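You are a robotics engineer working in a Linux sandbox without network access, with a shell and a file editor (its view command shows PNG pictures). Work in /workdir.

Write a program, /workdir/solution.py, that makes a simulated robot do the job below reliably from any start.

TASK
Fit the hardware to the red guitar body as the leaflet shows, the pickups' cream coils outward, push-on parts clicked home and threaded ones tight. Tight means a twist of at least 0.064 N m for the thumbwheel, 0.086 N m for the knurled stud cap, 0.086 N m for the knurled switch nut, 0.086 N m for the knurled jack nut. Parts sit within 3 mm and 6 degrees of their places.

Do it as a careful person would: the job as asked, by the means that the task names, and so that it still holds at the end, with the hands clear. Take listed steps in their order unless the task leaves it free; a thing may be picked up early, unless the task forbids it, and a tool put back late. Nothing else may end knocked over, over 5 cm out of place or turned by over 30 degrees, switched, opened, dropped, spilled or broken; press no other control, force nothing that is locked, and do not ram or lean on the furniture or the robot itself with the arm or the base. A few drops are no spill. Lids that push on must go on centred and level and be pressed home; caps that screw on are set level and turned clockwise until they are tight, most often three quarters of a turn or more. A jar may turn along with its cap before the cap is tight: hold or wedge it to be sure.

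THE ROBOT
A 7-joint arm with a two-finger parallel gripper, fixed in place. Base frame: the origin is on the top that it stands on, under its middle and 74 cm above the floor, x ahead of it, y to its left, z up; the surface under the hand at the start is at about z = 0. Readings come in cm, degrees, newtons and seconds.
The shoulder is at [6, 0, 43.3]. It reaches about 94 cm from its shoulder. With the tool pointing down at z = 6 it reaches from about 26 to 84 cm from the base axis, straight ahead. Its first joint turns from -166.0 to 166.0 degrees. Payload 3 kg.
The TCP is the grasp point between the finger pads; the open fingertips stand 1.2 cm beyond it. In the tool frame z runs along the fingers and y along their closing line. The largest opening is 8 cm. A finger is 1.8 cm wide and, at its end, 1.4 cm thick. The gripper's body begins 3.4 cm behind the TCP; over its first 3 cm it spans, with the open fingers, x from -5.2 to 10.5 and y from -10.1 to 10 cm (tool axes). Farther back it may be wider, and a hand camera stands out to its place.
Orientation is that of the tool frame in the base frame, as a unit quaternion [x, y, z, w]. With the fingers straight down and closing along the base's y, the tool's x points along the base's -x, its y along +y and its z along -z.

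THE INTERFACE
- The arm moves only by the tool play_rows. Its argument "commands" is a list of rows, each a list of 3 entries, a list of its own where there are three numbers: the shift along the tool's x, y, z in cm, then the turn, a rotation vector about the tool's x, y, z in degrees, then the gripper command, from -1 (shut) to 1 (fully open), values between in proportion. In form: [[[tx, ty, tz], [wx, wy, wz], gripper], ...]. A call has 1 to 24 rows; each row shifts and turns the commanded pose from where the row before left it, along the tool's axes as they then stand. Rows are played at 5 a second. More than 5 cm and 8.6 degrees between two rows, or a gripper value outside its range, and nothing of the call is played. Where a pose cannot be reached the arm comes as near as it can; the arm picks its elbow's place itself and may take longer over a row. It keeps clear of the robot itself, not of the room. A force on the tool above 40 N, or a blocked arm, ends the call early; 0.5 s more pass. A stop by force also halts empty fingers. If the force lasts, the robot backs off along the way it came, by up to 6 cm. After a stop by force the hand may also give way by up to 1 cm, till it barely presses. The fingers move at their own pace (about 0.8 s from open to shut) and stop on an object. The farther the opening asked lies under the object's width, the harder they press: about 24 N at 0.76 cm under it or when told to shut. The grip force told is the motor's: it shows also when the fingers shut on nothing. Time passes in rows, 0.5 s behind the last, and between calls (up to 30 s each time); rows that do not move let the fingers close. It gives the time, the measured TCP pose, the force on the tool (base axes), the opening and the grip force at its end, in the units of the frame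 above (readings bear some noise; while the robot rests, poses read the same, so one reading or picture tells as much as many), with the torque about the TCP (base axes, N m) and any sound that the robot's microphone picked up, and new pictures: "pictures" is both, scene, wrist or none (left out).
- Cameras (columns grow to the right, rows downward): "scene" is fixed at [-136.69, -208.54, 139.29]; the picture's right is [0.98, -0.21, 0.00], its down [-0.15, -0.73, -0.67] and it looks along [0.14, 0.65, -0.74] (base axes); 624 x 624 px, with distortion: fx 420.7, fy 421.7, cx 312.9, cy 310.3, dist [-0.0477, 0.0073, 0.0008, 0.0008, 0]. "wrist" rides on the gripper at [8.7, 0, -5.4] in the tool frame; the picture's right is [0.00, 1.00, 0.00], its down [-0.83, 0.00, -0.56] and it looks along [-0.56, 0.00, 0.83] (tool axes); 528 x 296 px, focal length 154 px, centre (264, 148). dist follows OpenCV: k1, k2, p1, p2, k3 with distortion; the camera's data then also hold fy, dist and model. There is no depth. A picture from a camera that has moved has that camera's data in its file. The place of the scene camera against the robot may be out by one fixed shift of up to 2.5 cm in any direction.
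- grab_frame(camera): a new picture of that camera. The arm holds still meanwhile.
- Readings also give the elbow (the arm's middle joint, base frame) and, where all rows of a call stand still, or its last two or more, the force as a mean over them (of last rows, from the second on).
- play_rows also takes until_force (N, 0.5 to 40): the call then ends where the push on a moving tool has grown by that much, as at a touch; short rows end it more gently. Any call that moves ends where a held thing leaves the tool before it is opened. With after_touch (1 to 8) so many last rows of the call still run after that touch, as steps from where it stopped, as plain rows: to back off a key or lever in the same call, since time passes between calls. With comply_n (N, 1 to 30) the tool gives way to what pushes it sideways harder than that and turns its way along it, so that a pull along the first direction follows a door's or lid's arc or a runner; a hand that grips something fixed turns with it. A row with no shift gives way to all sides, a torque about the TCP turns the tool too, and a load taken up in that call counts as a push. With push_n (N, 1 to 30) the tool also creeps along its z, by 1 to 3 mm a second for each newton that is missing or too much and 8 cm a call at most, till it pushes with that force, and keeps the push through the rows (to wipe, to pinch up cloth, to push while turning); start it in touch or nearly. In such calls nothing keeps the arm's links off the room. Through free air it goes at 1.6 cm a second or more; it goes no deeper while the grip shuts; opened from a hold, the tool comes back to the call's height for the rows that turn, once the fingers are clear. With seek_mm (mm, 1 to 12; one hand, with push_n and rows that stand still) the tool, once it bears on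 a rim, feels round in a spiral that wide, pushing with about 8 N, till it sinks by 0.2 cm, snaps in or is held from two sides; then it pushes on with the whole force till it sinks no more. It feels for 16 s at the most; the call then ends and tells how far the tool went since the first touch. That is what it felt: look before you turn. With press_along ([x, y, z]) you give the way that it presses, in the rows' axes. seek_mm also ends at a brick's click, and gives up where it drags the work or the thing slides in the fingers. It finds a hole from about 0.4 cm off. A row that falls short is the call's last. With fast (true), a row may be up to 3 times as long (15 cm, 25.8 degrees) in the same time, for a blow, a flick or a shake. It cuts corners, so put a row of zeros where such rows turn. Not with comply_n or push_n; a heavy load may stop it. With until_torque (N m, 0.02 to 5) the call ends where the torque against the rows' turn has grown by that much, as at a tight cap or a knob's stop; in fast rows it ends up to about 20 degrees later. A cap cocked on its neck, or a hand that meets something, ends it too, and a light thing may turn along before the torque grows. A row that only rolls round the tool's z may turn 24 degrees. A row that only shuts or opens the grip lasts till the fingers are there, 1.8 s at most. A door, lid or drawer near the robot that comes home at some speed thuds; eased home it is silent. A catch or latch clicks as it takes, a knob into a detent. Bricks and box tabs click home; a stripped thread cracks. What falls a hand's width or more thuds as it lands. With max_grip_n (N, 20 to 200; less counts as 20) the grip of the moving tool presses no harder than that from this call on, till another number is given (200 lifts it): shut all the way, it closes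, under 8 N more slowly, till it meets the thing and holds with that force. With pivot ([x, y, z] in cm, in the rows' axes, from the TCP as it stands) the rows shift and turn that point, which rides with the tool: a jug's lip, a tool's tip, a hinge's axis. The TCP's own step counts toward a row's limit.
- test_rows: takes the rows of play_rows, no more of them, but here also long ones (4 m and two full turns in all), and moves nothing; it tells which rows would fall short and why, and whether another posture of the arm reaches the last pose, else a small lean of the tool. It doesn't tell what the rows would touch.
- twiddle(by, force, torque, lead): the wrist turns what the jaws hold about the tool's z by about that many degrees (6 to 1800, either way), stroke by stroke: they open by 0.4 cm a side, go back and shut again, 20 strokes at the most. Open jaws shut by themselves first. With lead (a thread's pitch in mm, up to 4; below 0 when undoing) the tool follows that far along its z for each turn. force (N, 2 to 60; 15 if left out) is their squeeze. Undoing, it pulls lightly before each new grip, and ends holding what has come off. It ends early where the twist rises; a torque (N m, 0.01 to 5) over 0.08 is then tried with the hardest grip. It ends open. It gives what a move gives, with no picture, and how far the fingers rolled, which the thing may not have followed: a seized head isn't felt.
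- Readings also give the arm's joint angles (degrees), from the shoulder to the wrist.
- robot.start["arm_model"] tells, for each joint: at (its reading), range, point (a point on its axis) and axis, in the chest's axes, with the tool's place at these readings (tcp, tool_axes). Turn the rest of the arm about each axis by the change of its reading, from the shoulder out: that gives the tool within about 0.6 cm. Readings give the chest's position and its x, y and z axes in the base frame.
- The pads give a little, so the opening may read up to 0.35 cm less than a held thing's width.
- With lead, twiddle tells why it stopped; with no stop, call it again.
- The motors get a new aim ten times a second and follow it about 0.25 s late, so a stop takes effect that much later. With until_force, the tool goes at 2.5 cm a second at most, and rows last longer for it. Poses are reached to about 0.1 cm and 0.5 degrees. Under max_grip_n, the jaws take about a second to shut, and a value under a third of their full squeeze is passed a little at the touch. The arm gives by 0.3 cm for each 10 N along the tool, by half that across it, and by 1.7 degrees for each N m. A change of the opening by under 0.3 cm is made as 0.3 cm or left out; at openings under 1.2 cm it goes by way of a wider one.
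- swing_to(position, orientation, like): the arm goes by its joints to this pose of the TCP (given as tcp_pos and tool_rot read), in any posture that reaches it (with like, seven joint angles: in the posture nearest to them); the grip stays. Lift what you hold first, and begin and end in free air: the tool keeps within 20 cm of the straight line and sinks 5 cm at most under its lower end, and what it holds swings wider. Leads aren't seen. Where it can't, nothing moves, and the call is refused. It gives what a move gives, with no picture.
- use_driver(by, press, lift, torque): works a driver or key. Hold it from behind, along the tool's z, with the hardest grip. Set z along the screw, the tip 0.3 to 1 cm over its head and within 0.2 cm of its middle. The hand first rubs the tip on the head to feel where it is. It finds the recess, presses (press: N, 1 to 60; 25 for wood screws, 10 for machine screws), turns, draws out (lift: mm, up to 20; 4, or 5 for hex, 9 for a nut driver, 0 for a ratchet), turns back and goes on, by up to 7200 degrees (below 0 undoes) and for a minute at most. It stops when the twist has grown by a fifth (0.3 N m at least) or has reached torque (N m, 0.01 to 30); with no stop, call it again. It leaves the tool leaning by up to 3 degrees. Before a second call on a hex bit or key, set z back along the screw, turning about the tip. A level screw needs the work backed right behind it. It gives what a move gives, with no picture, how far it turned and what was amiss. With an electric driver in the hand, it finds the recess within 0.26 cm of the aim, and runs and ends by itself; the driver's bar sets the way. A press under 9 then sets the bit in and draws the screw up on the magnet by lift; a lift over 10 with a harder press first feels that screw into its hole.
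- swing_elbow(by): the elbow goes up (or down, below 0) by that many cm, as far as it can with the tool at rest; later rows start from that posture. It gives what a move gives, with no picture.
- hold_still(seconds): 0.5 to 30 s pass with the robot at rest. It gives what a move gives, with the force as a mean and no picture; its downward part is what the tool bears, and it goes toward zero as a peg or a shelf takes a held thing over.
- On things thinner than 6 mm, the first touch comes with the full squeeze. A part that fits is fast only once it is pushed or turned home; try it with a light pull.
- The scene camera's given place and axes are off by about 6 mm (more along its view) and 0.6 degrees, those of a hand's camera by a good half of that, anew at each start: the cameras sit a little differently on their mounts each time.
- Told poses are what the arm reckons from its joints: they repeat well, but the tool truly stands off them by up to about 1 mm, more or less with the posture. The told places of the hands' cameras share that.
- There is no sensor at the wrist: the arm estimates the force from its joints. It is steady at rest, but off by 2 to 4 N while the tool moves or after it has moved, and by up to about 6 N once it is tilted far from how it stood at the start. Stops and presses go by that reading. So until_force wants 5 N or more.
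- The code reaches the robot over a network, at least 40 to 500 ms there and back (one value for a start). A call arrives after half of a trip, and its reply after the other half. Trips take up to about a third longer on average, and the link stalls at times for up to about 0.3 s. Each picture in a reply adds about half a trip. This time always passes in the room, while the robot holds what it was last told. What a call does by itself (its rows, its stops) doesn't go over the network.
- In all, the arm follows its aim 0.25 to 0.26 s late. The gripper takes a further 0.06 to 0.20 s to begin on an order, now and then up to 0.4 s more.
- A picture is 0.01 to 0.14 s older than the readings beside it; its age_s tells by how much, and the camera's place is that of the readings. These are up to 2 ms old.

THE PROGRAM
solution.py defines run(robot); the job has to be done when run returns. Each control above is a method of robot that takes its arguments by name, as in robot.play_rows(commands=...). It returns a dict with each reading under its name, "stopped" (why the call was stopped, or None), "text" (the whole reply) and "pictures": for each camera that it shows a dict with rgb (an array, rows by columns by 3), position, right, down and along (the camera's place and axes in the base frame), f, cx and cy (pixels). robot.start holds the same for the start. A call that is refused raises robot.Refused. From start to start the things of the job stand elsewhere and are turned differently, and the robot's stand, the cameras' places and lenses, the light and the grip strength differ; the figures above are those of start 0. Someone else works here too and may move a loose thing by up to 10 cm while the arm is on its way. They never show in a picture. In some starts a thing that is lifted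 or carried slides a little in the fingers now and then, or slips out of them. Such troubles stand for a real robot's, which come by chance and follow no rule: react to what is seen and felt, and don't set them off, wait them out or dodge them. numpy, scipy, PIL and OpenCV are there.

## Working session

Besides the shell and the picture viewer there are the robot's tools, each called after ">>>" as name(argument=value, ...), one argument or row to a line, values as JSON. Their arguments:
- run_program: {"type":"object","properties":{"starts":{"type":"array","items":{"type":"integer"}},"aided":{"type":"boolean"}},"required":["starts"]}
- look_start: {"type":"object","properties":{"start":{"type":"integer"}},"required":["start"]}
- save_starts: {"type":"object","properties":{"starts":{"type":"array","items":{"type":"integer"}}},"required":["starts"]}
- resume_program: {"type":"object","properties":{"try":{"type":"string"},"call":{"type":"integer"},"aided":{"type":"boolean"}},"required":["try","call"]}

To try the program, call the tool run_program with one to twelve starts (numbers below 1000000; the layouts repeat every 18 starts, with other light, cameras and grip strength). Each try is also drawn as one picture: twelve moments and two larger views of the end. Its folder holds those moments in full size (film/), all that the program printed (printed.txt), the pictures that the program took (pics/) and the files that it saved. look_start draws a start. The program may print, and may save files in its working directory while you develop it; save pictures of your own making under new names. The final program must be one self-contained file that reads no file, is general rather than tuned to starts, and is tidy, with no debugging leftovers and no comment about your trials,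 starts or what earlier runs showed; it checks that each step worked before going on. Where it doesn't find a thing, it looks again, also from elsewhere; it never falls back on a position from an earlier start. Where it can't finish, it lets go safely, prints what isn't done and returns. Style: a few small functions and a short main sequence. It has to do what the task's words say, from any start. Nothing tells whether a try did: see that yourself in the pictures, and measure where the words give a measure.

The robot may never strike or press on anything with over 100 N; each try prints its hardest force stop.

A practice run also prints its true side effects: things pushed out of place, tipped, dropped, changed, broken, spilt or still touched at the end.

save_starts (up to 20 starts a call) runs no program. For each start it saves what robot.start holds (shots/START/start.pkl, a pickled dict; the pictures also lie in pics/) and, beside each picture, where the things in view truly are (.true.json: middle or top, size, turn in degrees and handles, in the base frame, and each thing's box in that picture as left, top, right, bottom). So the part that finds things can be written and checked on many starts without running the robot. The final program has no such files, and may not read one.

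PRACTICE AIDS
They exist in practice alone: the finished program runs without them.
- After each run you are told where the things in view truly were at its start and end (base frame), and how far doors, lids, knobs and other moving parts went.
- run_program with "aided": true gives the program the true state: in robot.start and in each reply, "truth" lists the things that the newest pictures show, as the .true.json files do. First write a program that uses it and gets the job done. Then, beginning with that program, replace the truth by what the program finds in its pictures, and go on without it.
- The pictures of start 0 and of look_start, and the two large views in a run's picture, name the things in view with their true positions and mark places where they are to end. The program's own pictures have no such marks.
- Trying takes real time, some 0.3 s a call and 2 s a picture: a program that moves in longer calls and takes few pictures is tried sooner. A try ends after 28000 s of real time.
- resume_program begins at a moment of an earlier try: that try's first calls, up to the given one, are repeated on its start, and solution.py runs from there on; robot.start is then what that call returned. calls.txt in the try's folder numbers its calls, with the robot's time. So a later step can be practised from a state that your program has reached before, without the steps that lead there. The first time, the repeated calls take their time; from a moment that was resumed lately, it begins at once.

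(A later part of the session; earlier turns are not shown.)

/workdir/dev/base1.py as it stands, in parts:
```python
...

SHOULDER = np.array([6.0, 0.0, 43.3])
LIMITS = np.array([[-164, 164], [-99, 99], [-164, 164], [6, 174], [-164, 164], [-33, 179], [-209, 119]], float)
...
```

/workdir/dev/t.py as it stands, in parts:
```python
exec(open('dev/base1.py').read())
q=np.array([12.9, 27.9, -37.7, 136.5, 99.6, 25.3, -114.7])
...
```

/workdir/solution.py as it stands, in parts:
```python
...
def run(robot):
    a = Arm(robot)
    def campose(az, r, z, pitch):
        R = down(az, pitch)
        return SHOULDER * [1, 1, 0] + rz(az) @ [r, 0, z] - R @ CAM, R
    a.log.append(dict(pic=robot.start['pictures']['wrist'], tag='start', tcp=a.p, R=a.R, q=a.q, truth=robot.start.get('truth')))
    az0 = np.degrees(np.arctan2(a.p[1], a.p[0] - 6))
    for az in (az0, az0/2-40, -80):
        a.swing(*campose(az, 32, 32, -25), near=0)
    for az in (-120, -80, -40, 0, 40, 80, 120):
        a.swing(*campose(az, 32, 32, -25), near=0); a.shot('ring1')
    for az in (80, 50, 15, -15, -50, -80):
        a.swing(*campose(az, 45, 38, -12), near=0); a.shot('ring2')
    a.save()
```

>>> run_program(
  starts=[0,1,2,3,4,5,6,7,8],
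  aided=true,
)

```text
start 0: the program ran to its end; ended at 30 s after 29 calls; force stops 0; side effects: none; picture: runs/006_start0/film.png
truly, at the start (base frame, cm): guitar body middle [32.0, 33.2, 3.2], turned -95.0 degrees; pickup middle [28.3, -2.9, 1.2], turned -110.0 degrees; pickup middle [29.5, -12.9, 1.2], turned -145.0 degrees; control plate middle [48.4, 67.4, 1.8], turned -83.0 degrees; jack plate middle [43.0, 62.2, 1.8], turned -83.0 degrees; pickup ring middle [49.9, -1.0, 2.1], turned 6.0 degrees; pickup ring middle [55.7, -0.3, 2.1], turned 6.0 degrees; knurled switch nut middle [43.7, 2.4, 2.0], turned -84.0 degrees; switch tip middle [43.1, 0.3, 1.3], turned -149.0 degrees; leaflet middle [61.4, 31.0, 13.3], turned -90.0 degrees; parts board middle [50.3, -0.9, 1.1], turned -84.0 degrees
truly, at the end (base frame, cm): guitar body middle [32.0, 33.2, 3.2], turned -95.0 degrees; pickup middle [28.3, -2.9, 1.2], turned -110.0 degrees; pickup middle [29.5, -12.9, 1.2], turned -145.0 degrees; pickup ring middle [49.9, -1.0, 2.1], turned 6.0 degrees
swing [42.04 10.74 23.43] [ 16.59   5.02   0.   142.89  -0.    57.09   0.  ] -> [ 14.4   5.    2.2 142.9  -0.4  57.    0.3] [42.01 10.74 23.4 ] 1.2 None
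swing [ 37.99 -19.76  23.43] [-31.7    5.02   0.   142.89  -0.    57.09   0.  ] -> [-30.7   5.1  -1.1 142.8   0.3  57.2  -0.5] [ 37.93 -19.81  23.42] 2.2 None
swing [ 12.53 -37.03  23.43] [-80.     5.02   0.   142.89  -0.    57.09   0.  ] -> [-72.    5.2  -7.9 142.7   0.8  57.3  -0.8] [ 12.49 -37.05  23.39] 2.1 None
swing [-12.8  -32.56  23.43] [-120.      5.02    0.    142.89   -0.     57.09    0.  ] -> [-115.6    5.1   -4.3  142.8    0.2   57.2   -0.2] [-12.84 -32.53  23.39] 2.0 None
swing [ 12.53 -37.03  23.43] [-80.     5.02   0.   142.89  -0.    57.09   0.  ] -> [-81.3   5.    1.3 143.   -0.1  57.   -0.1] [ 12.55 -36.97  23.4 ] 2.3 None
swing [ 34.81 -24.17  23.43] [-40.     5.02   0.   142.89  -0.    57.09   0.  ] -> [-45.    5.3   4.9 142.7  -0.5  57.3   0.6] [ 34.85 -24.19  23.36] 2.2 None
swing [43.6   0.   23.43] [  0.     5.02   0.   142.89  -0.    57.09   0.  ] -> [ -3.1   5.2   3.1 142.7  -0.3  57.3   0. ] [43.64  0.07 23.44] 2.0 None
swing [34.81 24.17 23.43] [ 40.     5.02  -0.   142.89   0.    57.09   0.  ] -> [ 34.8   5.2   5.2 142.7  -0.5  57.3   0.5] [34.77 24.22 23.4 ] 2.2 None
swing [12.53 37.03 23.43] [ 80.     5.02  -0.   142.89   0.    57.09   0.  ] -> [ 80.2   5.2  -0.2 142.6   0.1  57.3   0. ] [12.51 37.08 23.4 ] 2.2 None
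refused [-12.8   32.56  23.43] [120.     5.02  -0.   142.89   0.    57.09   0.  ] it found no way there; nothing moved
swing [15.1  51.59 30.91] [ 80.    11.02  -0.   121.31   0.    59.68   0.  ] -> [ 78.4  11.2   1.6 121.1  -0.3  59.8   0.2] [15.16 51.67 30.91] 1.9 None
swing [39.67 40.13 30.91] [ 50.    11.02  -0.   121.31   0.    59.68   0.  ] -> [ 49.1  11.    0.9 121.4  -0.2  59.5   0.1] [39.7  40.08 30.86] 1.9 None
swing [56.6  13.56 30.91] [ 15.    11.02   0.   121.31  -0.    59.68   0.  ] -> [ 15.5  11.1  -0.6 121.2   0.   59.6   0. ] [56.66 13.5  30.88] 2.0 None
swing [ 56.6  -13.56  30.91] [-15.    11.02  -0.   121.31   0.    59.68   0.  ] -> [-14.5  11.2  -0.7 121.1   0.4  59.9  -0.5] [ 56.64 -13.7   30.89] 1.7 None
swing [ 39.67 -40.13  30.91] [-50.    11.02   0.   121.31  -0.    59.68   0.  ] -> [-48.3  11.   -1.8 121.4   0.4  59.6  -0.6] [ 39.62 -40.15  30.86] 2.0 None
swing [ 15.1  -51.59  30.91] [-80.    11.02   0.   121.31  -0.    59.68   0.  ] -> [-79.9  11.   -0.2 121.5  -0.1  59.5   0.1] [ 15.01 -51.55  30.88] 1.8 None

start 1: the program ran to its end; ended at 35 s after 29 calls; force stops 0; side effects: none; picture: runs/006_start1/film.png
truly, at the start (base frame, cm): guitar body middle [30.1, 12.7, 3.2], turned -91.0 degrees; pickup middle [17.7, -16.1, 1.2], turned 57.0 degrees; pickup middle [18.8, -27.7, 1.2], turned -92.0 degrees; pickup ring middle [47.7, -20.9, 2.1], turned -21.0 degrees; pickup ring middle [53.2, -23.1, 2.1], turned -21.0 degrees; volume knob middle [35.7, -36.2, 0.7], turned 58.0 degrees; knurled switch nut middle [43.7, -15.1, 2.0], turned -111.0 degrees; parts board middle [48.0, -21.1, 1.1], turned -111.0 degrees; leaflet middle [61.2, 12.7, 13.3], turned -91.0 degrees
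truly, at the end (base frame, cm): guitar body middle [30.1, 12.7, 3.2], turned -91.0 degrees; pickup middle [17.7, -16.1, 1.2], turned 57.0 degrees; pickup middle [18.8, -27.7, 1.2], turned -92.0 degrees; pickup ring middle [47.7, -20.9, 2.1], turned -21.0 degrees; pickup ring middle [53.2, -23.1, 2.1], turned -21.0 degrees; volume knob middle [35.7, -36.2, 0.7], turned 58.0 degrees; volume knob middle [27.8, -43.2, 0.7], turned 93.0 degrees; switch tip middle [11.4, -36.4, 0.5], turned 156.0 degrees
swing [ 40.15 -15.73  23.43] [-24.73   5.02  -0.   142.89   0.    57.09   0.  ] -> [-23.5   4.9  -1.2 143.1   0.2  56.8  -0.2] [ 40.16 -15.72  23.45] 1.4 None
swing [ 28.96 -29.78  23.43] [-52.37   5.02  -0.   142.89   0.    57.09   0.  ] -> [-47.6   5.1  -4.6 142.9   0.2  57.1  -0.1] [ 28.95 -29.8   23.39] 2.0 None
swing [ 12.53 -37.03  23.43] [-80.     5.02   0.   142.89  -0.    57.09   0.  ] -> [-75.2   5.1  -4.8 142.8   0.4  57.2  -0.4] [ 12.48 -37.04  23.44] 1.8 None
swing [-12.8  -32.56  23.43] [-120.      5.02    0.    142.89   -0.     57.09    0.  ] -> [-112.3    5.1   -7.6  143.     0.7   57.    -0.4] [-12.77 -32.54  23.41] 2.1 None
swing [ 12.53 -37.03  23.43] [-80.     5.02   0.   142.89  -0.    57.09   0.  ] -> [-79.3   5.1  -0.6 142.8   0.   57.1   0. ] [ 12.57 -37.05  23.4 ] 2.4 None
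swing [ 34.81 -24.17  23.43] [-40.     5.02   0.   142.89  -0.    57.09   0.  ] -> [-44.7   5.    4.7 143.   -0.4  57.    0.2] [ 34.86 -24.13  23.44] 2.4 None
swing [43.6   0.   23.43] [  0.     5.02   0.   142.89  -0.    57.09   0.  ] -> [ -4.    5.1   4.  142.9  -0.3  57.1   0.5] [43.6   0.01 23.42] 2.3 None
swing [34.81 24.17 23.43] [ 40.     5.02  -0.   142.89   0.    57.09   0.  ] -> [ 37.4   5.    2.6 142.9  -0.3  56.9   0.4] [34.82 24.21 23.41] 2.4 None
swing [12.53 37.03 23.43] [ 80.     5.02  -0.   142.89   0.    57.09   0.  ] -> [ 81.1   5.3  -1.1 142.7   0.   57.3  -0.2] [12.55 37.06 23.4 ] 2.4 None
refused [-12.8   32.56  23.43] [120.     5.02  -0.   142.89   0.    57.09   0.  ] it found no way there; nothing moved
swing [15.1  51.59 30.91] [ 80.    11.02  -0.   121.31   0.    59.68   0.  ] -> [ 79.3  11.    0.8 121.3  -0.1  59.6   0. ] [15.08 51.62 30.92] 2.3 None
swing [39.67 40.13 30.91] [ 50.    11.02  -0.   121.31   0.    59.68   0.  ] -> [ 49.5  11.    0.6 121.4  -0.2  59.4   0.3] [39.62 40.23 30.9 ] 2.8 None
swing [56.6  13.56 30.91] [ 15.    11.02   0.   121.31  -0.    59.68   0.  ] -> [ 15.5  11.1  -0.4 121.3   0.   59.8   0.1] [56.57 13.65 30.87] 2.9 None
swing [ 56.6  -13.56  30.91] [-15.    11.02  -0.   121.31   0.    59.68   0.  ] -> [-14.4  11.1  -0.6 121.2   0.2  59.9  -0.1] [ 56.56 -13.56  30.84] 2.2 None
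swing [ 39.67 -40.13  30.91] [-50.    11.02   0.   121.31  -0.    59.68   0.  ] -> [-47.4  11.1  -2.7 121.2   0.9  59.7  -0.5] [ 39.75 -40.1   30.89] 2.8 None
swing [ 15.1  -51.59  30.91] [-80.    11.02   0.   121.31  -0.    59.68   0.  ] -> [-79.3  11.   -0.8 121.4   0.6  59.8  -0.3] [ 15.06 -51.51  30.9 ] 2.1 None

start 2: the program ran to its end; ended at 31 s after 29 calls; force stops 0; side effects: none; picture: runs/006_start2/film.png
truly, at the start (base frame, cm): guitar body middle [30.7, 10.5, 3.2], turned -90.0 degrees; pickup middle [36.0, -40.4, 1.2], turned 64.0 degrees; pickup middle [53.9, -18.3, 1.2], turned 176.0 degrees; tailpiece middle [36.8, 60.8, 0.7], turned 21.0 degrees; control plate middle [39.2, 45.0, 1.8], turned -90.0 degrees; switch disc middle [33.2, 48.5, 1.8], turned -90.0 degrees; jack plate middle [33.2, 40.5, 1.8], turned -90.0 degrees; pickup ring middle [37.6, -23.5, 2.1], turned 0.0 degrees; pickup ring middle [43.5, -23.5, 2.1], turned 0.0 degrees; knurled stud cap middle [47.8, 44.9, 0.6], turned 101.0 degrees; knurled switch nut middle [31.8, -19.5, 2.0], turned -90.0 degrees; leaflet middle [61.2, 12.2, 13.3], turned -92.0 degrees; parts board middle [38.0, -23.5, 1.1], turned -90.0 degrees
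truly, at the end (base frame, cm): guitar body middle [30.7, 10.5, 3.2], turned -90.0 degrees; pickup middle [36.0, -40.4, 1.2], turned 64.0 degrees; pickup middle [53.9, -18.3, 1.2], turned 176.0 degrees; tailpiece middle [36.8, 60.8, 0.7], turned 21.0 degrees; pickup ring middle [37.6, -23.5, 2.1], turned 0.0 degrees; pickup ring middle [43.5, -23.5, 2.1], turned 0.0 degrees; volume knob middle [19.1, -42.9, 0.7], turned -102.0 degrees; switch tip middle [24.9, -31.9, 0.5], turned -39.0 degrees
swing [43.25  5.16 23.43] [  7.88   5.02  -0.   142.89   0.    57.09   0.  ] -> [  5.6   5.3   2.3 142.7  -0.3  57.3   0.3] [43.25  5.19 23.38] 1.5 None
swing [ 36.4  -22.13  23.43] [-36.06   5.02  -0.   142.89   0.    57.09   0.  ] -> [-31.7   5.   -4.4 142.9   0.4  57.1  -0.5] [ 36.38 -22.18  23.43] 2.0 None
swing [ 12.53 -37.03  23.43] [-80.     5.02   0.   142.89  -0.    57.09   0.  ] -> [-76.3   5.1  -3.8 142.8   0.6  57.1  -0.5] [ 12.51 -37.08  23.41] 2.1 None
swing [-12.8  -32.56  23.43] [-120.      5.02    0.    142.89   -0.     57.09    0.  ] -> [-112.1    5.2   -7.9  142.7    0.7   57.3   -0.5] [-12.92 -32.58  23.44] 2.0 None
swing [ 12.53 -37.03  23.43] [-80.     5.02   0.   142.89  -0.    57.09   0.  ] -> [-79.3   5.   -0.7 142.9  -0.1  57.   -0.2] [ 12.56 -37.03  23.43] 2.0 None
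swing [ 34.81 -24.17  23.43] [-40.     5.02   0.   142.89  -0.    57.09   0.  ] -> [-40.2   4.9   0.3 143.1  -0.3  56.9   0.1] [ 34.83 -24.11  23.43] 2.1 None
swing [43.6   0.   23.43] [  0.     5.02   0.   142.89  -0.    57.09   0.  ] -> [ -4.2   4.9   4.2 143.1  -0.3  56.8   0.3] [43.57  0.04 23.4 ] 2.0 None
swing [34.81 24.17 23.43] [ 40.     5.02  -0.   142.89   0.    57.09   0.  ] -> [ 32.8   5.    7.1 142.9  -0.7  57.    0.7] [34.83 24.2  23.46] 2.1 None
swing [12.53 37.03 23.43] [ 80.     5.02  -0.   142.89   0.    57.09   0.  ] -> [ 80.4   5.   -0.3 142.9  -0.2  57.1   0.2] [12.5  37.01 23.42] 2.3 None
refused [-12.8   32.56  23.43] [120.     5.02  -0.   142.89   0.    57.09   0.  ] it found no way there; nothing moved
swing [15.1  51.59 30.91] [ 80.    11.02  -0.   121.31   0.    59.68   0.  ] -> [ 78.7  11.1   1.4 121.1  -0.3  59.9   0.3] [15.07 51.65 30.92] 1.7 None
swing [39.67 40.13 30.91] [ 50.    11.02  -0.   121.31   0.    59.68   0.  ] -> [ 48.8  11.    1.3 121.3  -0.3  59.8   0.4] [39.67 40.12 30.9 ] 1.9 None
swing [56.6  13.56 30.91] [ 15.    11.02   0.   121.31  -0.    59.68   0.  ] -> [ 15.5  11.1  -0.5 121.2   0.   59.8   0.1] [56.61 13.53 30.92] 2.0 None
swing [ 56.6  -13.56  30.91] [-15.    11.02  -0.   121.31   0.    59.68   0.  ] -> [-14.7  11.1  -0.2 121.2   0.1  59.8  -0.1] [ 56.63 -13.49  30.87] 2.5 None
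swing [ 39.67 -40.13  30.91] [-50.    11.02   0.   121.31  -0.    59.68   0.  ] -> [-47.9  11.   -2.1 121.4   0.5  59.8  -0.4] [ 39.63 -40.06  30.91] 1.8 None
swing [ 15.1  -51.59  30.91] [-80.    11.02   0.   121.31  -0.    59.68   0.  ] -> [-79.6  10.8  -0.3 121.6   0.   59.5   0.2] [ 15.18 -51.52  30.94] 2.5 None

start 3: the program ran to its end; ended at 35 s after 29 calls; force stops 0; side effects: none; picture: runs/006_start3/film.png
truly, at the start (base frame, cm): guitar body middle [29.8, -0.1, 3.2], turned -93.0 degrees; pickup middle [-1.7, -28.6, 1.2], turned 41.0 degrees; pickup middle [23.5, -36.2, 1.2], turned 91.0 degrees; control plate middle [50.5, 37.0, 1.8], turned -91.0 degrees; switch disc middle [44.6, 40.7, 1.8], turned -91.0 degrees; jack plate middle [44.4, 32.7, 1.8], turned -91.0 degrees; pickup ring middle [37.6, -33.5, 2.1], turned 0.0 degrees; pickup ring middle [43.5, -33.5, 2.1], turned 0.0 degrees; thumbwheel middle [39.1, 42.3, 1.9], turned -91.0 degrees; thumbwheel middle [39.0, 37.3, 1.9], turned -91.0 degrees; knurled jack nut middle [38.9, 32.3, 2.0], turned -91.0 degrees; leaflet middle [59.3, -9.5, 13.3], turned -88.0 degrees; parts board middle [38.0, -33.5, 1.1], turned -90.0 degrees
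truly, at the end (base frame, cm): guitar body middle [29.8, -0.1, 3.2], turned -93.0 degrees; pickup middle [-1.7, -28.6, 1.2], turned 41.0 degrees; pickup middle [23.5, -36.2, 1.2], turned 91.0 degrees; pickup ring middle [37.6, -33.5, 2.1], turned 0.0 degrees; pickup ring middle [43.5, -33.5, 2.1], turned 0.0 degrees; volume knob middle [23.1, -29.6, 0.7], turned -30.0 degrees; tone knob middle [10.0, -45.5, 0.7], turned 80.0 degrees; volume knob middle [23.9, -43.0, 0.7], turned 25.0 degrees; knurled switch nut middle [31.8, -29.5, 2.0], turned -90.0 degrees; switch tip middle [19.4, -45.6, 0.5], turned -166.0 degrees; parts board middle [38.0, -33.5, 1.1], turned -90.0 degrees
swing [43.6  -0.12 23.43] [ -0.19   5.02   0.   142.89  -0.    57.09   0.  ] -> [ -0.6   5.    0.3 143.1   0.1  56.9   0. ] [43.56 -0.15 23.36] 1.4 None
swing [ 34.77 -24.22  23.43] [-40.09   5.02   0.   142.89  -0.    57.09   0.  ] -> [-36.4   5.2  -3.8 142.7   0.5  57.3  -0.3] [ 34.71 -24.25  23.38] 2.2 None
swing [ 12.53 -37.03  23.43] [-80.     5.02   0.   142.89  -0.    57.09   0.  ] -> [-75.    5.2  -5.  142.7   0.7  57.3  -0.5] [ 12.51 -37.03  23.42] 2.0 None
swing [-12.8  -32.56  23.43] [-120.      5.02    0.    142.89   -0.     57.09    0.  ] -> [-113.5    5.1   -6.6  142.9    0.8   57.    -0.8] [-12.84 -32.54  23.41] 2.0 None
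swing [ 12.53 -37.03  23.43] [-80.     5.02   0.   142.89  -0.    57.09   0.  ] -> [-80.4   5.1   0.4 142.9   0.1  57.    0.1] [ 12.57 -36.99  23.38] 2.3 None
swing [ 34.81 -24.17  23.43] [-40.     5.02   0.   142.89  -0.    57.09   0.  ] -> [-42.3   5.    2.3 142.9  -0.5  57.2   0.2] [ 34.82 -24.13  23.45] 2.4 None
swing [43.6   0.   23.43] [  0.     5.02   0.   142.89  -0.    57.09   0.  ] -> [ -0.6   5.1   0.6 142.8   0.   57.3   0.1] [43.58  0.01 23.42] 2.3 None
swing [34.81 24.17 23.43] [ 40.     5.02  -0.   142.89   0.    57.09   0.  ] -> [ 38.7   4.9   1.4 143.1  -0.2  56.9   0.1] [34.78 24.17 23.43] 2.4 None
swing [12.53 37.03 23.43] [ 80.     5.02  -0.   142.89   0.    57.09   0.  ] -> [ 80.7   5.2  -0.5 142.8  -0.1  57.2   0.4] [12.49 37.07 23.39] 2.4 None
refused [-12.8   32.56  23.43] [120.     5.02  -0.   142.89   0.    57.09   0.  ] it found no way there; nothing moved
swing [15.1  51.59 30.91] [ 80.    11.02  -0.   121.31   0.    59.68   0.  ] -> [ 78.8  11.    1.2 121.4  -0.2  59.6   0.1] [15.15 51.56 30.93] 2.4 None
swing [39.67 40.13 30.91] [ 50.    11.02  -0.   121.31   0.    59.68   0.  ] -> [ 49.7  10.9   0.5 121.5  -0.2  59.4   0.1] [39.59 40.21 30.9 ] 2.9 None
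swing [56.6  13.56 30.91] [ 15.    11.02   0.   121.31  -0.    59.68   0.  ] -> [ 14.4  11.1   0.7 121.2   0.1  60.    0. ] [56.57 13.56 30.9 ] 2.2 None
swing [ 56.6  -13.56  30.91] [-15.    11.02  -0.   121.31   0.    59.68   0.  ] -> [-14.1  11.   -0.8 121.3  -0.1  59.7   0.2] [ 56.59 -13.5   30.95] 2.9 None
swing [ 39.67 -40.13  30.91] [-50.    11.02   0.   121.31  -0.    59.68   0.  ] -> [-47.1  11.2  -2.8 121.1   0.5  59.8  -0.1] [ 39.77 -40.11  30.89] 3.0 None
swing [ 15.1  -51.59  30.91] [-80.    11.02   0.   121.31  -0.    59.68   0.  ] -> [-79.4  11.2  -0.7 121.    0.2  60.   -0.1] [ 15.07 -51.63  30.95] 2.1 None

start 4: the program ran to its end; ended at 29 s after 29 calls; force stops 0; side effects: none; picture: runs/006_start4/film.png
truly, at the start (base frame, cm): guitar body middle [30.1, 7.3, 3.2], turned -85.0 degrees; pickup middle [6.6, -36.0, 1.2], turned -71.0 degrees; pickup middle [31.8, -47.6, 1.2], turned -179.0 degrees; control plate middle [47.2, 40.3, 1.8], turned -103.0 degrees; switch disc middle [42.1, 45.1, 1.8], turned -103.0 degrees; jack plate middle [40.3, 37.3, 1.8], turned -103.0 degrees; pickup ring middle [38.0, -32.1, 2.1], turned 19.0 degrees; pickup ring middle [43.6, -30.1, 2.1], turned 19.0 degrees; thumbwheel middle [36.0, 43.0, 1.9], turned -103.0 degrees; knurled jack nut middle [34.8, 38.1, 2.0], turned -103.0 degrees; leaflet middle [60.6, 4.3, 13.3], turned -92.0 degrees; parts board middle [38.4, -31.9, 1.1], turned -71.0 degrees
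truly, at the end (base frame, cm): guitar body middle [30.1, 7.3, 3.2], turned -85.0 degrees; pickup middle [6.6, -36.0, 1.2], turned -71.0 degrees; pickup middle [31.8, -47.6, 1.2], turned -179.0 degrees; control plate middle [47.2, 40.3, 1.8], turned -103.0 degrees; pickup ring middle [38.0, -32.1, 2.1], turned 19.0 degrees; pickup ring middle [43.6, -30.1, 2.1], turned 19.0 degrees; volume knob middle [20.3, -31.0, 0.7], turned -24.0 degrees; knurled switch nut middle [31.2, -30.2, 2.0], turned -71.0 degrees; switch tip middle [13.1, -38.7, 0.5], turned 142.0 degrees; parts board middle [38.4, -31.9, 1.1], turned -71.0 degrees
swing [43.55 -2.01 23.43] [ -3.06   5.02   0.   142.89  -0.    57.09   0.  ] -> [  1.4   5.   -4.4 143.    0.3  57.   -0.3] [43.53 -2.   23.44] 1.2 None
swing [ 34.15 -24.93  23.43] [-41.53   5.02   0.   142.89  -0.    57.09   0.  ] -> [-38.9   5.3  -2.7 142.6   0.4  57.5  -0.3] [ 34.14 -24.95  23.38] 1.8 None
swing [ 12.53 -37.03  23.43] [-80.     5.02   0.   142.89  -0.    57.09   0.  ] -> [-76.7   5.2  -3.3 142.8   0.2  57.2  -0.3] [ 12.46 -37.07  23.41] 1.8 None
swing [-12.8  -32.56  23.43] [-120.      5.02    0.    142.89   -0.     57.09    0.  ] -> [-114.5    5.    -5.5  143.     0.6   56.9   -0.4] [-12.84 -32.56  23.42] 1.9 None
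swing [ 12.53 -37.03  23.43] [-80.     5.02   0.   142.89  -0.    57.09   0.  ] -> [-81.2   5.1   1.3 142.8  -0.2  57.1   0.3] [ 12.54 -37.04  23.4 ] 1.9 None
swing [ 34.81 -24.17  23.43] [-40.     5.02   0.   142.89  -0.    57.09   0.  ] -> [-41.5   5.    1.5 142.9  -0.1  57.1  -0.1] [ 34.79 -24.16  23.42] 2.1 None
swing [43.6   0.   23.43] [  0.     5.02   0.   142.89  -0.    57.09   0.  ] -> [ -5.    5.2   5.  142.7  -0.5  57.4   0.5] [43.6   0.09 23.42] 2.1 None
swing [34.81 24.17 23.43] [ 40.     5.02  -0.   142.89   0.    57.09   0.  ] -> [ 33.6   5.1   6.4 142.8  -1.   57.1   1. ] [34.82 24.2  23.41] 2.0 None
swing [12.53 37.03 23.43] [ 80.     5.02  -0.   142.89   0.    57.09   0.  ] -> [ 80.2   5.1   0.  142.9  -0.4  57.2   0.2] [12.44 36.99 23.39] 2.0 None
refused [-12.8   32.56  23.43] [120.     5.02  -0.   142.89   0.    57.09   0.  ] it found no way there; nothing moved
swing [15.1  51.59 30.91] [ 80.    11.02  -0.   121.31   0.    59.68   0.  ] -> [ 78.3  11.2   1.7 121.1  -0.3  60.    0.3] [15.06 51.63 30.92] 1.6 None
swing [39.67 40.13 30.91] [ 50.    11.02  -0.   121.31   0.    59.68   0.  ] -> [ 48.9  11.    1.1 121.4   0.   59.5   0.1] [39.71 40.13 30.89] 1.7 None
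swing [56.6  13.56 30.91] [ 15.    11.02   0.   121.31  -0.    59.68   0.  ] -> [ 15.2  11.   -0.2 121.4   0.   59.4   0.2] [56.65 13.48 30.88] 1.8 None
swing [ 56.6  -13.56  30.91] [-15.    11.02  -0.   121.31   0.    59.68   0.  ] -> [-14.6  11.   -0.4 121.3  -0.1  59.7   0.1] [ 56.6  -13.52  30.91] 2.5 None
swing [ 39.67 -40.13  30.91] [-50.    11.02   0.   121.31  -0.    59.68   0.  ] -> [-48.1  10.8  -2.  121.7   0.5  59.3  -0.5] [ 39.58 -40.1   30.89] 1.7 None
swing [ 15.1  -51.59  30.91] [-80.    11.02   0.   121.31  -0.    59.68   0.  ] -> [-80.3  11.1   0.3 121.1  -0.1  59.9   0.2] [ 15.17 -51.6   30.89] 2.5 None

start 5: the program ran to its end; ended at 30 s after 29 calls; force stops 0; side effects: none; picture: runs/006_start5/film.png
truly, at the start (base frame, cm): guitar body middle [30.1, 2.3, 3.2], turned -87.0 degrees; pickup middle [57.6, -35.3, 1.2], turned 57.0 degrees; pickup middle [22.7, -35.4, 1.2], turned 136.0 degrees; control plate middle [45.7, 40.0, 1.8], turned -91.0 degrees; switch disc middle [39.7, 43.6, 1.8], turned -91.0 degrees; jack plate middle [39.6, 35.6, 1.8], turned -91.0 degrees; pickup ring middle [37.8, -33.3, 2.1], turned 1.0 degrees; pickup ring middle [43.7, -33.2, 2.1], turned 1.0 degrees; leaflet middle [59.7, -5.8, 13.3], turned -90.0 degrees
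truly, at the end (base frame, cm): guitar body middle [30.1, 2.3, 3.2], turned -87.0 degrees; pickup middle [57.6, -35.3, 1.2], turned 57.0 degrees; pickup middle [22.7, -35.4, 1.2], turned 136.0 degrees; pickup ring middle [37.8, -33.3, 2.1], turned 1.0 degrees; pickup ring middle [43.7, -33.2, 2.1], turned 1.0 degrees; volume knob middle [25.1, -47.9, 0.7], turned -15.0 degrees; knurled switch nut middle [31.9, -29.4, 2.0], turned -89.0 degrees; parts board middle [38.2, -33.3, 1.1], turned -89.0 degrees
swing [43.48  3.08 23.43] [  4.69   5.02  -0.   142.89   0.    57.09   0.  ] -> [  3.3   5.    1.5 143.   -0.3  56.9   0.2] [43.47  3.11 23.4 ] 1.0 None
swing [ 35.77 -22.97  23.43] [-37.65   5.02  -0.   142.89   0.    57.09   0.  ] -> [-32.7   4.9  -5.1 143.1   0.5  56.7  -0.5] [ 35.69 -23.01  23.39] 2.0 None
swing [ 12.53 -37.03  23.43] [-80.     5.02   0.   142.89  -0.    57.09   0.  ] -> [-77.3   5.1  -2.7 142.9   0.2  57.1  -0.4] [ 12.5  -37.01  23.38] 1.9 None
swing [-12.8  -32.56  23.43] [-120.      5.02    0.    142.89   -0.     57.09    0.  ] -> [-114.9    5.    -5.2  143.     0.6   56.9   -0.6] [-12.86 -32.51  23.41] 1.9 None
swing [ 12.53 -37.03  23.43] [-80.     5.02   0.   142.89  -0.    57.09   0.  ] -> [-78.2   5.   -1.6 142.9  -0.2  57.1   0.1] [ 12.58 -37.03  23.41] 2.0 None
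swing [ 34.81 -24.17  23.43] [-40.     5.02   0.   142.89  -0.    57.09   0.  ] -> [-41.5   5.1   1.5 142.9  -0.1  57.    0.2] [ 34.85 -24.16  23.4 ] 2.0 None
swing [43.6   0.   23.43] [  0.     5.02   0.   142.89  -0.    57.09   0.  ] -> [ -2.    5.2   2.  142.7  -0.3  57.3   0.1] [43.64  0.03 23.43] 2.0 None
swing [34.81 24.17 23.43] [ 40.     5.02  -0.   142.89   0.    57.09   0.  ] -> [ 36.2   4.9   3.8 143.1  -0.4  56.9   0.2] [34.76 24.15 23.43] 2.2 None
swing [12.53 37.03 23.43] [ 80.     5.02  -0.   142.89   0.    57.09   0.  ] -> [ 79.8   5.2   0.3 142.8  -0.3  57.2   0.4] [12.5  37.06 23.39] 2.1 None
refused [-12.8   32.56  23.43] [120.     5.02  -0.   142.89   0.    57.09   0.  ] it found no way there; nothing moved
swing [15.1  51.59 30.91] [ 80.    11.02  -0.   121.31   0.    59.68   0.  ] -> [ 78.   11.2   2.  121.1  -0.4  60.    0.3] [15.09 51.61 30.91] 1.8 None
swing [39.67 40.13 30.91] [ 50.    11.02  -0.   121.31   0.    59.68   0.  ] -> [ 49.4  11.    0.8 121.3  -0.1  59.6   0.1] [39.59 40.2  30.91] 2.5 None
swing [56.6  13.56 30.91] [ 15.    11.02   0.   121.31  -0.    59.68   0.  ] -> [ 15.8  11.   -0.8 121.4   0.1  59.6   0. ] [56.58 13.61 30.9 ] 1.9 None
swing [ 56.6  -13.56  30.91] [-15.    11.02  -0.   121.31   0.    59.68   0.  ] -> [-14.2  11.1  -0.7 121.2   0.2  59.8  -0.1] [ 56.66 -13.46  30.93] 2.5 None
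swing [ 39.67 -40.13  30.91] [-50.    11.02   0.   121.31  -0.    59.68   0.  ] -> [-48.1  11.   -2.  121.4   0.6  59.6  -0.7] [ 39.64 -40.07  30.89] 1.9 None
swing [ 15.1  -51.59  30.91] [-80.    11.02   0.   121.31  -0.    59.68   0.  ] -> [-80.3  10.9   0.3 121.4   0.1  59.7  -0.1] [ 15.15 -51.51  30.96] 2.5 None

start 6: the program ran to its end; ended at 43 s after 29 calls; force stops 0; side effects: none; picture: runs/006_start6/film.png
truly, at the start (base frame, cm): guitar body middle [32.3, -8.4, 3.2], turned -91.0 degrees; pickup middle [20.8, -36.4, 1.2], turned -92.0 degrees; pickup middle [22.3, -48.1, 1.2], turned -111.0 degrees; control plate middle [52.1, 25.6, 1.8], turned -90.0 degrees; jack plate middle [46.1, 21.1, 1.8], turned -90.0 degrees; pickup ring middle [43.4, -45.2, 2.1], turned 5.0 degrees; pickup ring middle [49.3, -44.7, 2.1], turned 5.0 degrees; knurled switch nut middle [37.2, -41.8, 2.0], turned -85.0 degrees; switch tip middle [41.2, -54.5, 0.5], turned -3.0 degrees; parts board middle [43.8, -45.2, 1.1], turned -85.0 degrees; leaflet middle [60.6, -8.8, 13.3], turned -90.0 degrees
truly, at the end (base frame, cm): guitar body middle [32.3, -8.4, 3.2], turned -91.0 degrees; pickup middle [20.8, -36.4, 1.2], turned -92.0 degrees; pickup middle [22.3, -48.1, 1.2], turned -111.0 degrees; control plate middle [52.1, 25.6, 1.8], turned -90.0 degrees; pickup ring middle [43.4, -45.2, 2.1], turned 5.0 degrees; pickup ring middle [49.3, -44.7, 2.1], turned 5.0 degrees; tone knob middle [29.8, -48.4, 0.7], turned -143.0 degrees; volume knob middle [16.8, -55.1, 0.7], turned -11.0 degrees; tone knob middle [11.2, -53.2, 0.7], turned 29.0 degrees; knurled switch nut middle [37.2, -41.8, 2.0], turned -85.0 degrees; parts board middle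 [43.8, -45.2, 1.1], turned -85.0 degrees
swing [ 36.41 -22.12  23.43] [-36.04   5.02  -0.   142.89   0.    57.09   0.  ] -> [-32.7   4.8  -3.2 143.1   0.4  56.8  -0.2] [ 36.43 -22.08  23.46] 1.8 None
swing [ 25.92 -31.9   23.43] [-58.02   5.02   0.   142.89  -0.    57.09   0.  ] -> [-57.    5.   -1.1 142.9   0.2  57.   -0.3] [ 25.87 -31.96  23.42] 1.8 None
swing [ 12.53 -37.03  23.43] [-80.     5.02   0.   142.89  -0.    57.09   0.  ] -> [-76.6   5.1  -3.2 142.9   0.3  57.2  -0.1] [ 12.64 -36.97  23.4 ] 2.4 None
swing [-12.8  -32.56  23.43] [-120.      5.02    0.    142.89   -0.     57.09    0.  ] -> [-115.3    5.    -4.7  142.9    0.6   57.1   -0.1] [-12.79 -32.56  23.42] 2.2 None
swing [ 12.53 -37.03  23.43] [-80.     5.02   0.   142.89  -0.    57.09   0.  ] -> [-81.7   5.1   1.6 142.8   0.1  57.3   0.1] [ 12.5  -37.01  23.4 ] 3.6 None
swing [ 34.81 -24.17  23.43] [-40.     5.02   0.   142.89  -0.    57.09   0.  ] -> [-41.3   5.    1.4 143.   -0.4  56.8   0.4] [ 34.84 -24.18  23.38] 2.9 None
swing [43.6   0.   23.43] [  0.     5.02   0.   142.89  -0.    57.09   0.  ] -> [ -0.7   5.    0.9 142.9  -0.4  57.    0.4] [43.57  0.08 23.39] 2.9 None
swing [34.81 24.17 23.43] [ 40.     5.02  -0.   142.89   0.    57.09   0.  ] -> [ 35.3   5.2   4.6 142.8  -0.4  57.2   0.4] [34.79 24.19 23.38] 3.0 None
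swing [12.53 37.03 23.43] [ 80.     5.02  -0.   142.89   0.    57.09   0.  ] -> [ 80.6   5.   -0.5 142.9   0.2  57.2  -0.2] [12.45 37.02 23.42] 3.0 None
refused [-12.8   32.56  23.43] [120.     5.02  -0.   142.89   0.    57.09   0.  ] it found no way there; nothing moved
swing [15.1  51.59 30.91] [ 80.    11.02  -0.   121.31   0.    59.68   0.  ] -> [ 78.9  11.2   1.2 121.1  -0.4  59.9   0.5] [15.06 51.64 30.88] 3.5 None
swing [39.67 40.13 30.91] [ 50.    11.02  -0.   121.31   0.    59.68   0.  ] -> [ 49.2  11.1   0.9 121.1   0.   59.8   0.1] [39.6  40.24 30.9 ] 3.4 None
swing [56.6  13.56 30.91] [ 15.    11.02   0.   121.31  -0.    59.68   0.  ] -> [ 15.3  10.9  -0.3 121.6   0.2  59.3   0.1] [56.57 13.57 30.85] 2.9 None
swing [ 56.6  -13.56  30.91] [-15.    11.02  -0.   121.31   0.    59.68   0.  ] -> [-14.4  10.9  -0.6 121.4   0.   59.5   0. ] [ 56.63 -13.53  30.92] 3.3 None
swing [ 39.67 -40.13  30.91] [-50.    11.02   0.   121.31  -0.    59.68   0.  ] -> [-47.2  10.9  -3.  121.5   0.7  59.4  -0.6] [ 39.59 -40.18  30.89] 2.7 None
swing [ 15.1  -51.59  30.91] [-80.    11.02   0.   121.31  -0.    59.68   0.  ] -> [-79.6  10.9  -0.4 121.5  -0.1  59.5  -0.1] [ 15.   -51.55  30.88] 2.8 None

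start 7: the program ran to its end; ended at 41 s after 29 calls; force stops 0; side effects: none; picture: runs/006_start7/film.png
truly, at the start (base frame, cm): guitar body middle [37.7, -7.5, 3.2], turned -135.0 degrees; pickup middle [7.2, -46.9, 1.2], turned -155.0 degrees; pickup middle [-1.0, -24.0, 1.2], turned -127.0 degrees; tailpiece middle [49.9, 26.0, 0.7], turned 128.0 degrees; saddle bridge middle [63.5, 27.3, 0.7], turned -22.0 degrees; control plate middle [76.1, 1.4, 1.8], turned -157.0 degrees; switch disc middle [77.0, 8.3, 1.8], turned -157.0 degrees; jack plate middle [69.7, 5.2, 1.8], turned -157.0 degrees; pickup ring middle [24.5, -45.2, 2.1], turned -40.0 degrees; pickup ring middle [29.0, -49.0, 2.1], turned -40.0 degrees; knurled stud cap middle [66.0, 19.7, 0.6], turned 123.0 degrees; knurled stud cap middle [40.3, 28.2, 0.6], turned 109.0 degrees; volume knob middle [4.3, -16.5, 0.7], turned -172.0 degrees; tone knob middle [-9.8, -22.4, 0.7], turned -145.0 degrees; tone knob middle [1.7, -40.7, 0.7], turned -176.0 degrees
truly, at the end (base frame, cm): guitar body middle [37.7, -7.5, 3.2], turned -135.0 degrees; pickup middle [7.2, -46.9, 1.2], turned -155.0 degrees; pickup middle [-1.0, -24.0, 1.2], turned -127.0 degrees; tailpiece middle [49.9, 26.0, 0.7], turned 128.0 degrees; pickup ring middle [24.5, -45.2, 2.1], turned -40.0 degrees; pickup ring middle [29.0, -49.0, 2.1], turned -40.0 degrees; volume knob middle [4.3, -16.5, 0.7], turned -172.0 degrees; tone knob middle [-9.8, -22.4, 0.7], turned -145.0 degrees; volume knob middle [6.3, -30.9, 0.7], turned -84.0 degrees; tone knob middle [1.7, -40.7, 0.7], turned -176.0 degrees; knurled switch nut middle [22.6, -38.4, 2.0], turned -130.0 degrees; parts board middle [24.8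, -45.5, 1.1], turned -130.0 degrees
swing [36.23 22.36 23.43] [ 36.48   5.02   0.   142.89  -0.    57.09   0.  ] -> [ 34.1   5.    2.5 143.   -0.5  56.9   0.4] [36.2  22.38 23.38] 1.7 None
swing [ 40.92 -13.94  23.43] [-21.76   5.02   0.   142.89  -0.    57.09   0.  ] -> [-17.    5.   -4.8 143.    0.5  57.   -0.6] [ 40.86 -14.01  23.4 ] 2.8 None
swing [ 12.53 -37.03  23.43] [-80.     5.02   0.   142.89  -0.    57.09   0.  ] -> [-75.8   4.9  -4.3 143.1   0.8  56.8  -0.5] [ 12.49 -36.97  23.38] 2.6 None
swing [-12.8  -32.56  23.43] [-120.      5.02    0.    142.89   -0.     57.09    0.  ] -> [-113.     5.1   -7.   142.8    0.9   57.1   -0.5] [-12.85 -32.57  23.41] 2.2 None
swing [ 12.53 -37.03  23.43] [-80.     5.02   0.   142.89  -0.    57.09   0.  ] -> [-77.1   5.2  -2.8 142.7   0.3  57.3  -0.1] [ 12.57 -37.04  23.41] 2.8 None
swing [ 34.81 -24.17  23.43] [-40.     5.02   0.   142.89  -0.    57.09   0.  ] -> [-41.1   4.9   1.2 143.1  -0.3  56.8   0.2] [ 34.83 -24.12  23.41] 2.8 None
swing [43.6   0.   23.43] [  0.     5.02   0.   142.89  -0.    57.09   0.  ] -> [ -0.8   5.1   0.8 142.9   0.   57.2   0.2] [43.56  0.04 23.39] 2.8 None
swing [34.81 24.17 23.43] [ 40.     5.02  -0.   142.89   0.    57.09   0.  ] -> [ 36.1   5.    3.9 142.9  -0.3  56.9   0.4] [34.8  24.22 23.4 ] 2.6 None
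swing [12.53 37.03 23.43] [ 80.     5.02  -0.   142.89   0.    57.09   0.  ] -> [ 80.9   5.   -0.8 143.    0.1  56.8  -0.1] [12.49 37.02 23.38] 2.9 None
refused [-12.8   32.56  23.43] [120.     5.02  -0.   142.89   0.    57.09   0.  ] it found no way there; nothing moved
swing [15.1  51.59 30.91] [ 80.    11.02  -0.   121.31   0.    59.68   0.  ] -> [ 79.   11.1   1.  121.1  -0.1  60.    0.1] [15.07 51.6  30.9 ] 3.1 None
swing [39.67 40.13 30.91] [ 50.    11.02  -0.   121.31   0.    59.68   0.  ] -> [ 49.6  11.    0.4 121.4  -0.1  59.5  -0.3] [39.73 40.11 30.88] 2.6 None
swing [56.6  13.56 30.91] [ 15.    11.02   0.   121.31  -0.    59.68   0.  ] -> [ 14.2  10.9   0.9 121.5  -0.2  59.4   0.2] [56.57 13.64 30.97] 3.3 None
swing [ 56.6  -13.56  30.91] [-15.    11.02  -0.   121.31   0.    59.68   0.  ] -> [-14.6  10.9  -0.4 121.6   0.   59.5  -0.1] [ 56.51 -13.53  30.87] 2.4 None
swing [ 39.67 -40.13  30.91] [-50.    11.02   0.   121.31  -0.    59.68   0.  ] -> [-48.1  11.1  -1.9 121.2   0.5  59.9  -0.3] [ 39.73 -40.08  30.91] 3.3 None
swing [ 15.1  -51.59  30.91] [-80.    11.02   0.   121.31  -0.    59.68   0.  ] -> [-80.   10.9  -0.1 121.6   0.3  59.3  -0.3] [ 15.1  -51.54  30.87] 2.4 None

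start 8: the program ran to its end; ended at 41 s after 29 calls; force stops 0; side effects: none; picture: runs/006_start8/film.png
truly, at the start (base frame, cm): guitar body middle [30.2, -15.2, 3.2], turned -137.0 degrees; pickup middle [5.8, -33.2, 1.2], turned -45.0 degrees; pickup middle [-5.0, -47.8, 1.2], turned -153.0 degrees; tailpiece middle [45.5, 15.0, 0.7], turned 83.0 degrees; saddle bridge middle [62.1, 24.1, 0.7], turned -73.0 degrees; control plate middle [62.9, 1.4, 1.8], turned -135.0 degrees; switch disc middle [61.2, 8.1, 1.8], turned -135.0 degrees; jack plate middle [55.5, 2.5, 1.8], turned -135.0 degrees; pickup ring middle [11.0, -45.2, 2.1], turned -47.0 degrees; pickup ring middle [15.0, -49.5, 2.1], turned -47.0 degrees; thumbwheel middle [58.3, 13.1, 1.9], turned -135.0 degrees; knurled stud cap middle [44.1, 22.6, 0.6], turned -19.0 degrees; thumbwheel middle [54.8, 9.5, 1.9], turned -135.0 degrees; knurled jack nut middle [51.3, 6.0, 2.0], turned -135.0 degrees; parts board middle [59.0, 5.3, 1.1], turned -135.0 degrees
truly, at the end (base frame, cm): guitar body middle [30.2, -15.2, 3.2], turned -137.0 degrees; pickup middle [5.8, -33.2, 1.2], turned -45.0 degrees; pickup middle [-5.0, -47.8, 1.2], turned -153.0 degrees; control plate middle [62.9, 1.4, 1.8], turned -135.0 degrees; pickup ring middle [11.0, -45.2, 2.1], turned -47.0 degrees; pickup ring middle [15.0, -49.5, 2.1], turned -47.0 degrees; knurled switch nut middle [9.9, -38.2, 2.0], turned -137.0 degrees; switch tip middle [0.9, -52.0, 0.5], turned -116.0 degrees; parts board middle [11.2, -45.5, 1.1], turned -137.0 degrees
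swing [39.59 16.9  23.43] [ 26.7    5.02  -0.   142.89   0.    57.09   0.  ] -> [ 24.6   5.    2.  143.   -0.2  57.1   0. ] [39.52 16.89 23.41] 1.5 None
swing [ 39.61 -16.87  23.43] [-26.65   5.02   0.   142.89  -0.    57.09   0.  ] -> [-24.8   5.1  -1.8 142.9   0.2  57.1  -0.4] [ 39.56 -16.87  23.4 ] 2.6 None
swing [ 12.53 -37.03  23.43] [-80.     5.02   0.   142.89  -0.    57.09   0.  ] -> [-74.2   5.   -5.8 143.    0.7  57.   -0.4] [ 12.47 -37.01  23.43] 2.5 None
swing [-12.8  -32.56  23.43] [-120.      5.02    0.    142.89   -0.     57.09    0.  ] -> [-115.6    5.1   -4.4  142.9    0.2   57.    -0.2] [-12.84 -32.55  23.4 ] 2.3 None
swing [ 12.53 -37.03  23.43] [-80.     5.02   0.   142.89  -0.    57.09   0.  ] -> [-80.8   5.1   0.8 142.8   0.   57.   -0.2] [ 12.58 -37.07  23.38] 2.7 None
swing [ 34.81 -24.17  23.43] [-40.     5.02   0.   142.89  -0.    57.09   0.  ] -> [-45.4   5.2   5.4 142.8  -0.4  57.1   0.4] [ 34.89 -24.16  23.39] 2.7 None
swing [43.6   0.   23.43] [  0.     5.02   0.   142.89  -0.    57.09   0.  ] -> [ -2.6   5.    2.5 143.   -0.3  57.   -0.1] [43.57 -0.03 23.42] 2.7 None
swing [34.81 24.17 23.43] [ 40.     5.02  -0.   142.89   0.    57.09   0.  ] -> [ 36.2   5.1   3.8 142.8  -0.5  57.2   0.6] [34.8  24.19 23.42] 2.7 None
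swing [12.53 37.03 23.43] [ 80.     5.02  -0.   142.89   0.    57.09   0.  ] -> [ 82.7   5.1  -2.6 142.8   0.3  57.   -0.1] [12.5  37.06 23.38] 2.8 None
refused [-12.8   32.56  23.43] [120.     5.02  -0.   142.89   0.    57.09   0.  ] it found no way there; nothing moved
swing [15.1  51.59 30.91] [ 80.    11.02  -0.   121.31   0.    59.68   0.  ] -> [ 80.7  11.1  -0.7 121.2   0.3  59.8  -0.2] [15.05 51.62 30.91] 3.2 None
swing [39.67 40.13 30.91] [ 50.    11.02  -0.   121.31   0.    59.68   0.  ] -> [ 49.5  10.9   0.7 121.4  -0.3  59.5   0.1] [39.62 40.2  30.99] 3.2 None
swing [56.6  13.56 30.91] [ 15.    11.02   0.   121.31  -0.    59.68   0.  ] -> [ 14.4  11.    0.6 121.4   0.1  59.7  -0.2] [56.58 13.56 30.93] 2.6 None
swing [ 56.6  -13.56  30.91] [-15.    11.02  -0.   121.31   0.    59.68   0.  ] -> [-15.1  11.1   0.3 121.2  -0.2  59.8   0.4] [ 56.65 -13.46  30.92] 3.2 None
swing [ 39.67 -40.13  30.91] [-50.    11.02   0.   121.31  -0.    59.68   0.  ] -> [-48.1  11.   -2.  121.2   0.8  59.9  -0.5] [ 39.67 -40.06  30.92] 2.7 None
swing [ 15.1  -51.59  30.91] [-80.    11.02   0.   121.31  -0.    59.68   0.  ] -> [-79.4  10.9  -0.7 121.5   0.3  59.6  -0.3] [ 15.04 -51.52  30.89] 2.5 None
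```

```bash
cd /workdir; python3 - <<'EOF'
s=open('dev/base1.py').read()
s=s.replace("SHOULDER = np","_log = open('dbg.txt', 'w')\ndef dbg(*a): print(*a, file=_log, flush=True)\nSHOULDER = np",1).replace("print('","dbg('")
open('dev/base1.py','w').write(s)
t=open('solution.py').read()
open('solution.py','w').write(s+t[t.index('\ndef run'):].replace(', 80, 120)',', 80, 100)'))
EOF
```

```text
(no output)
```

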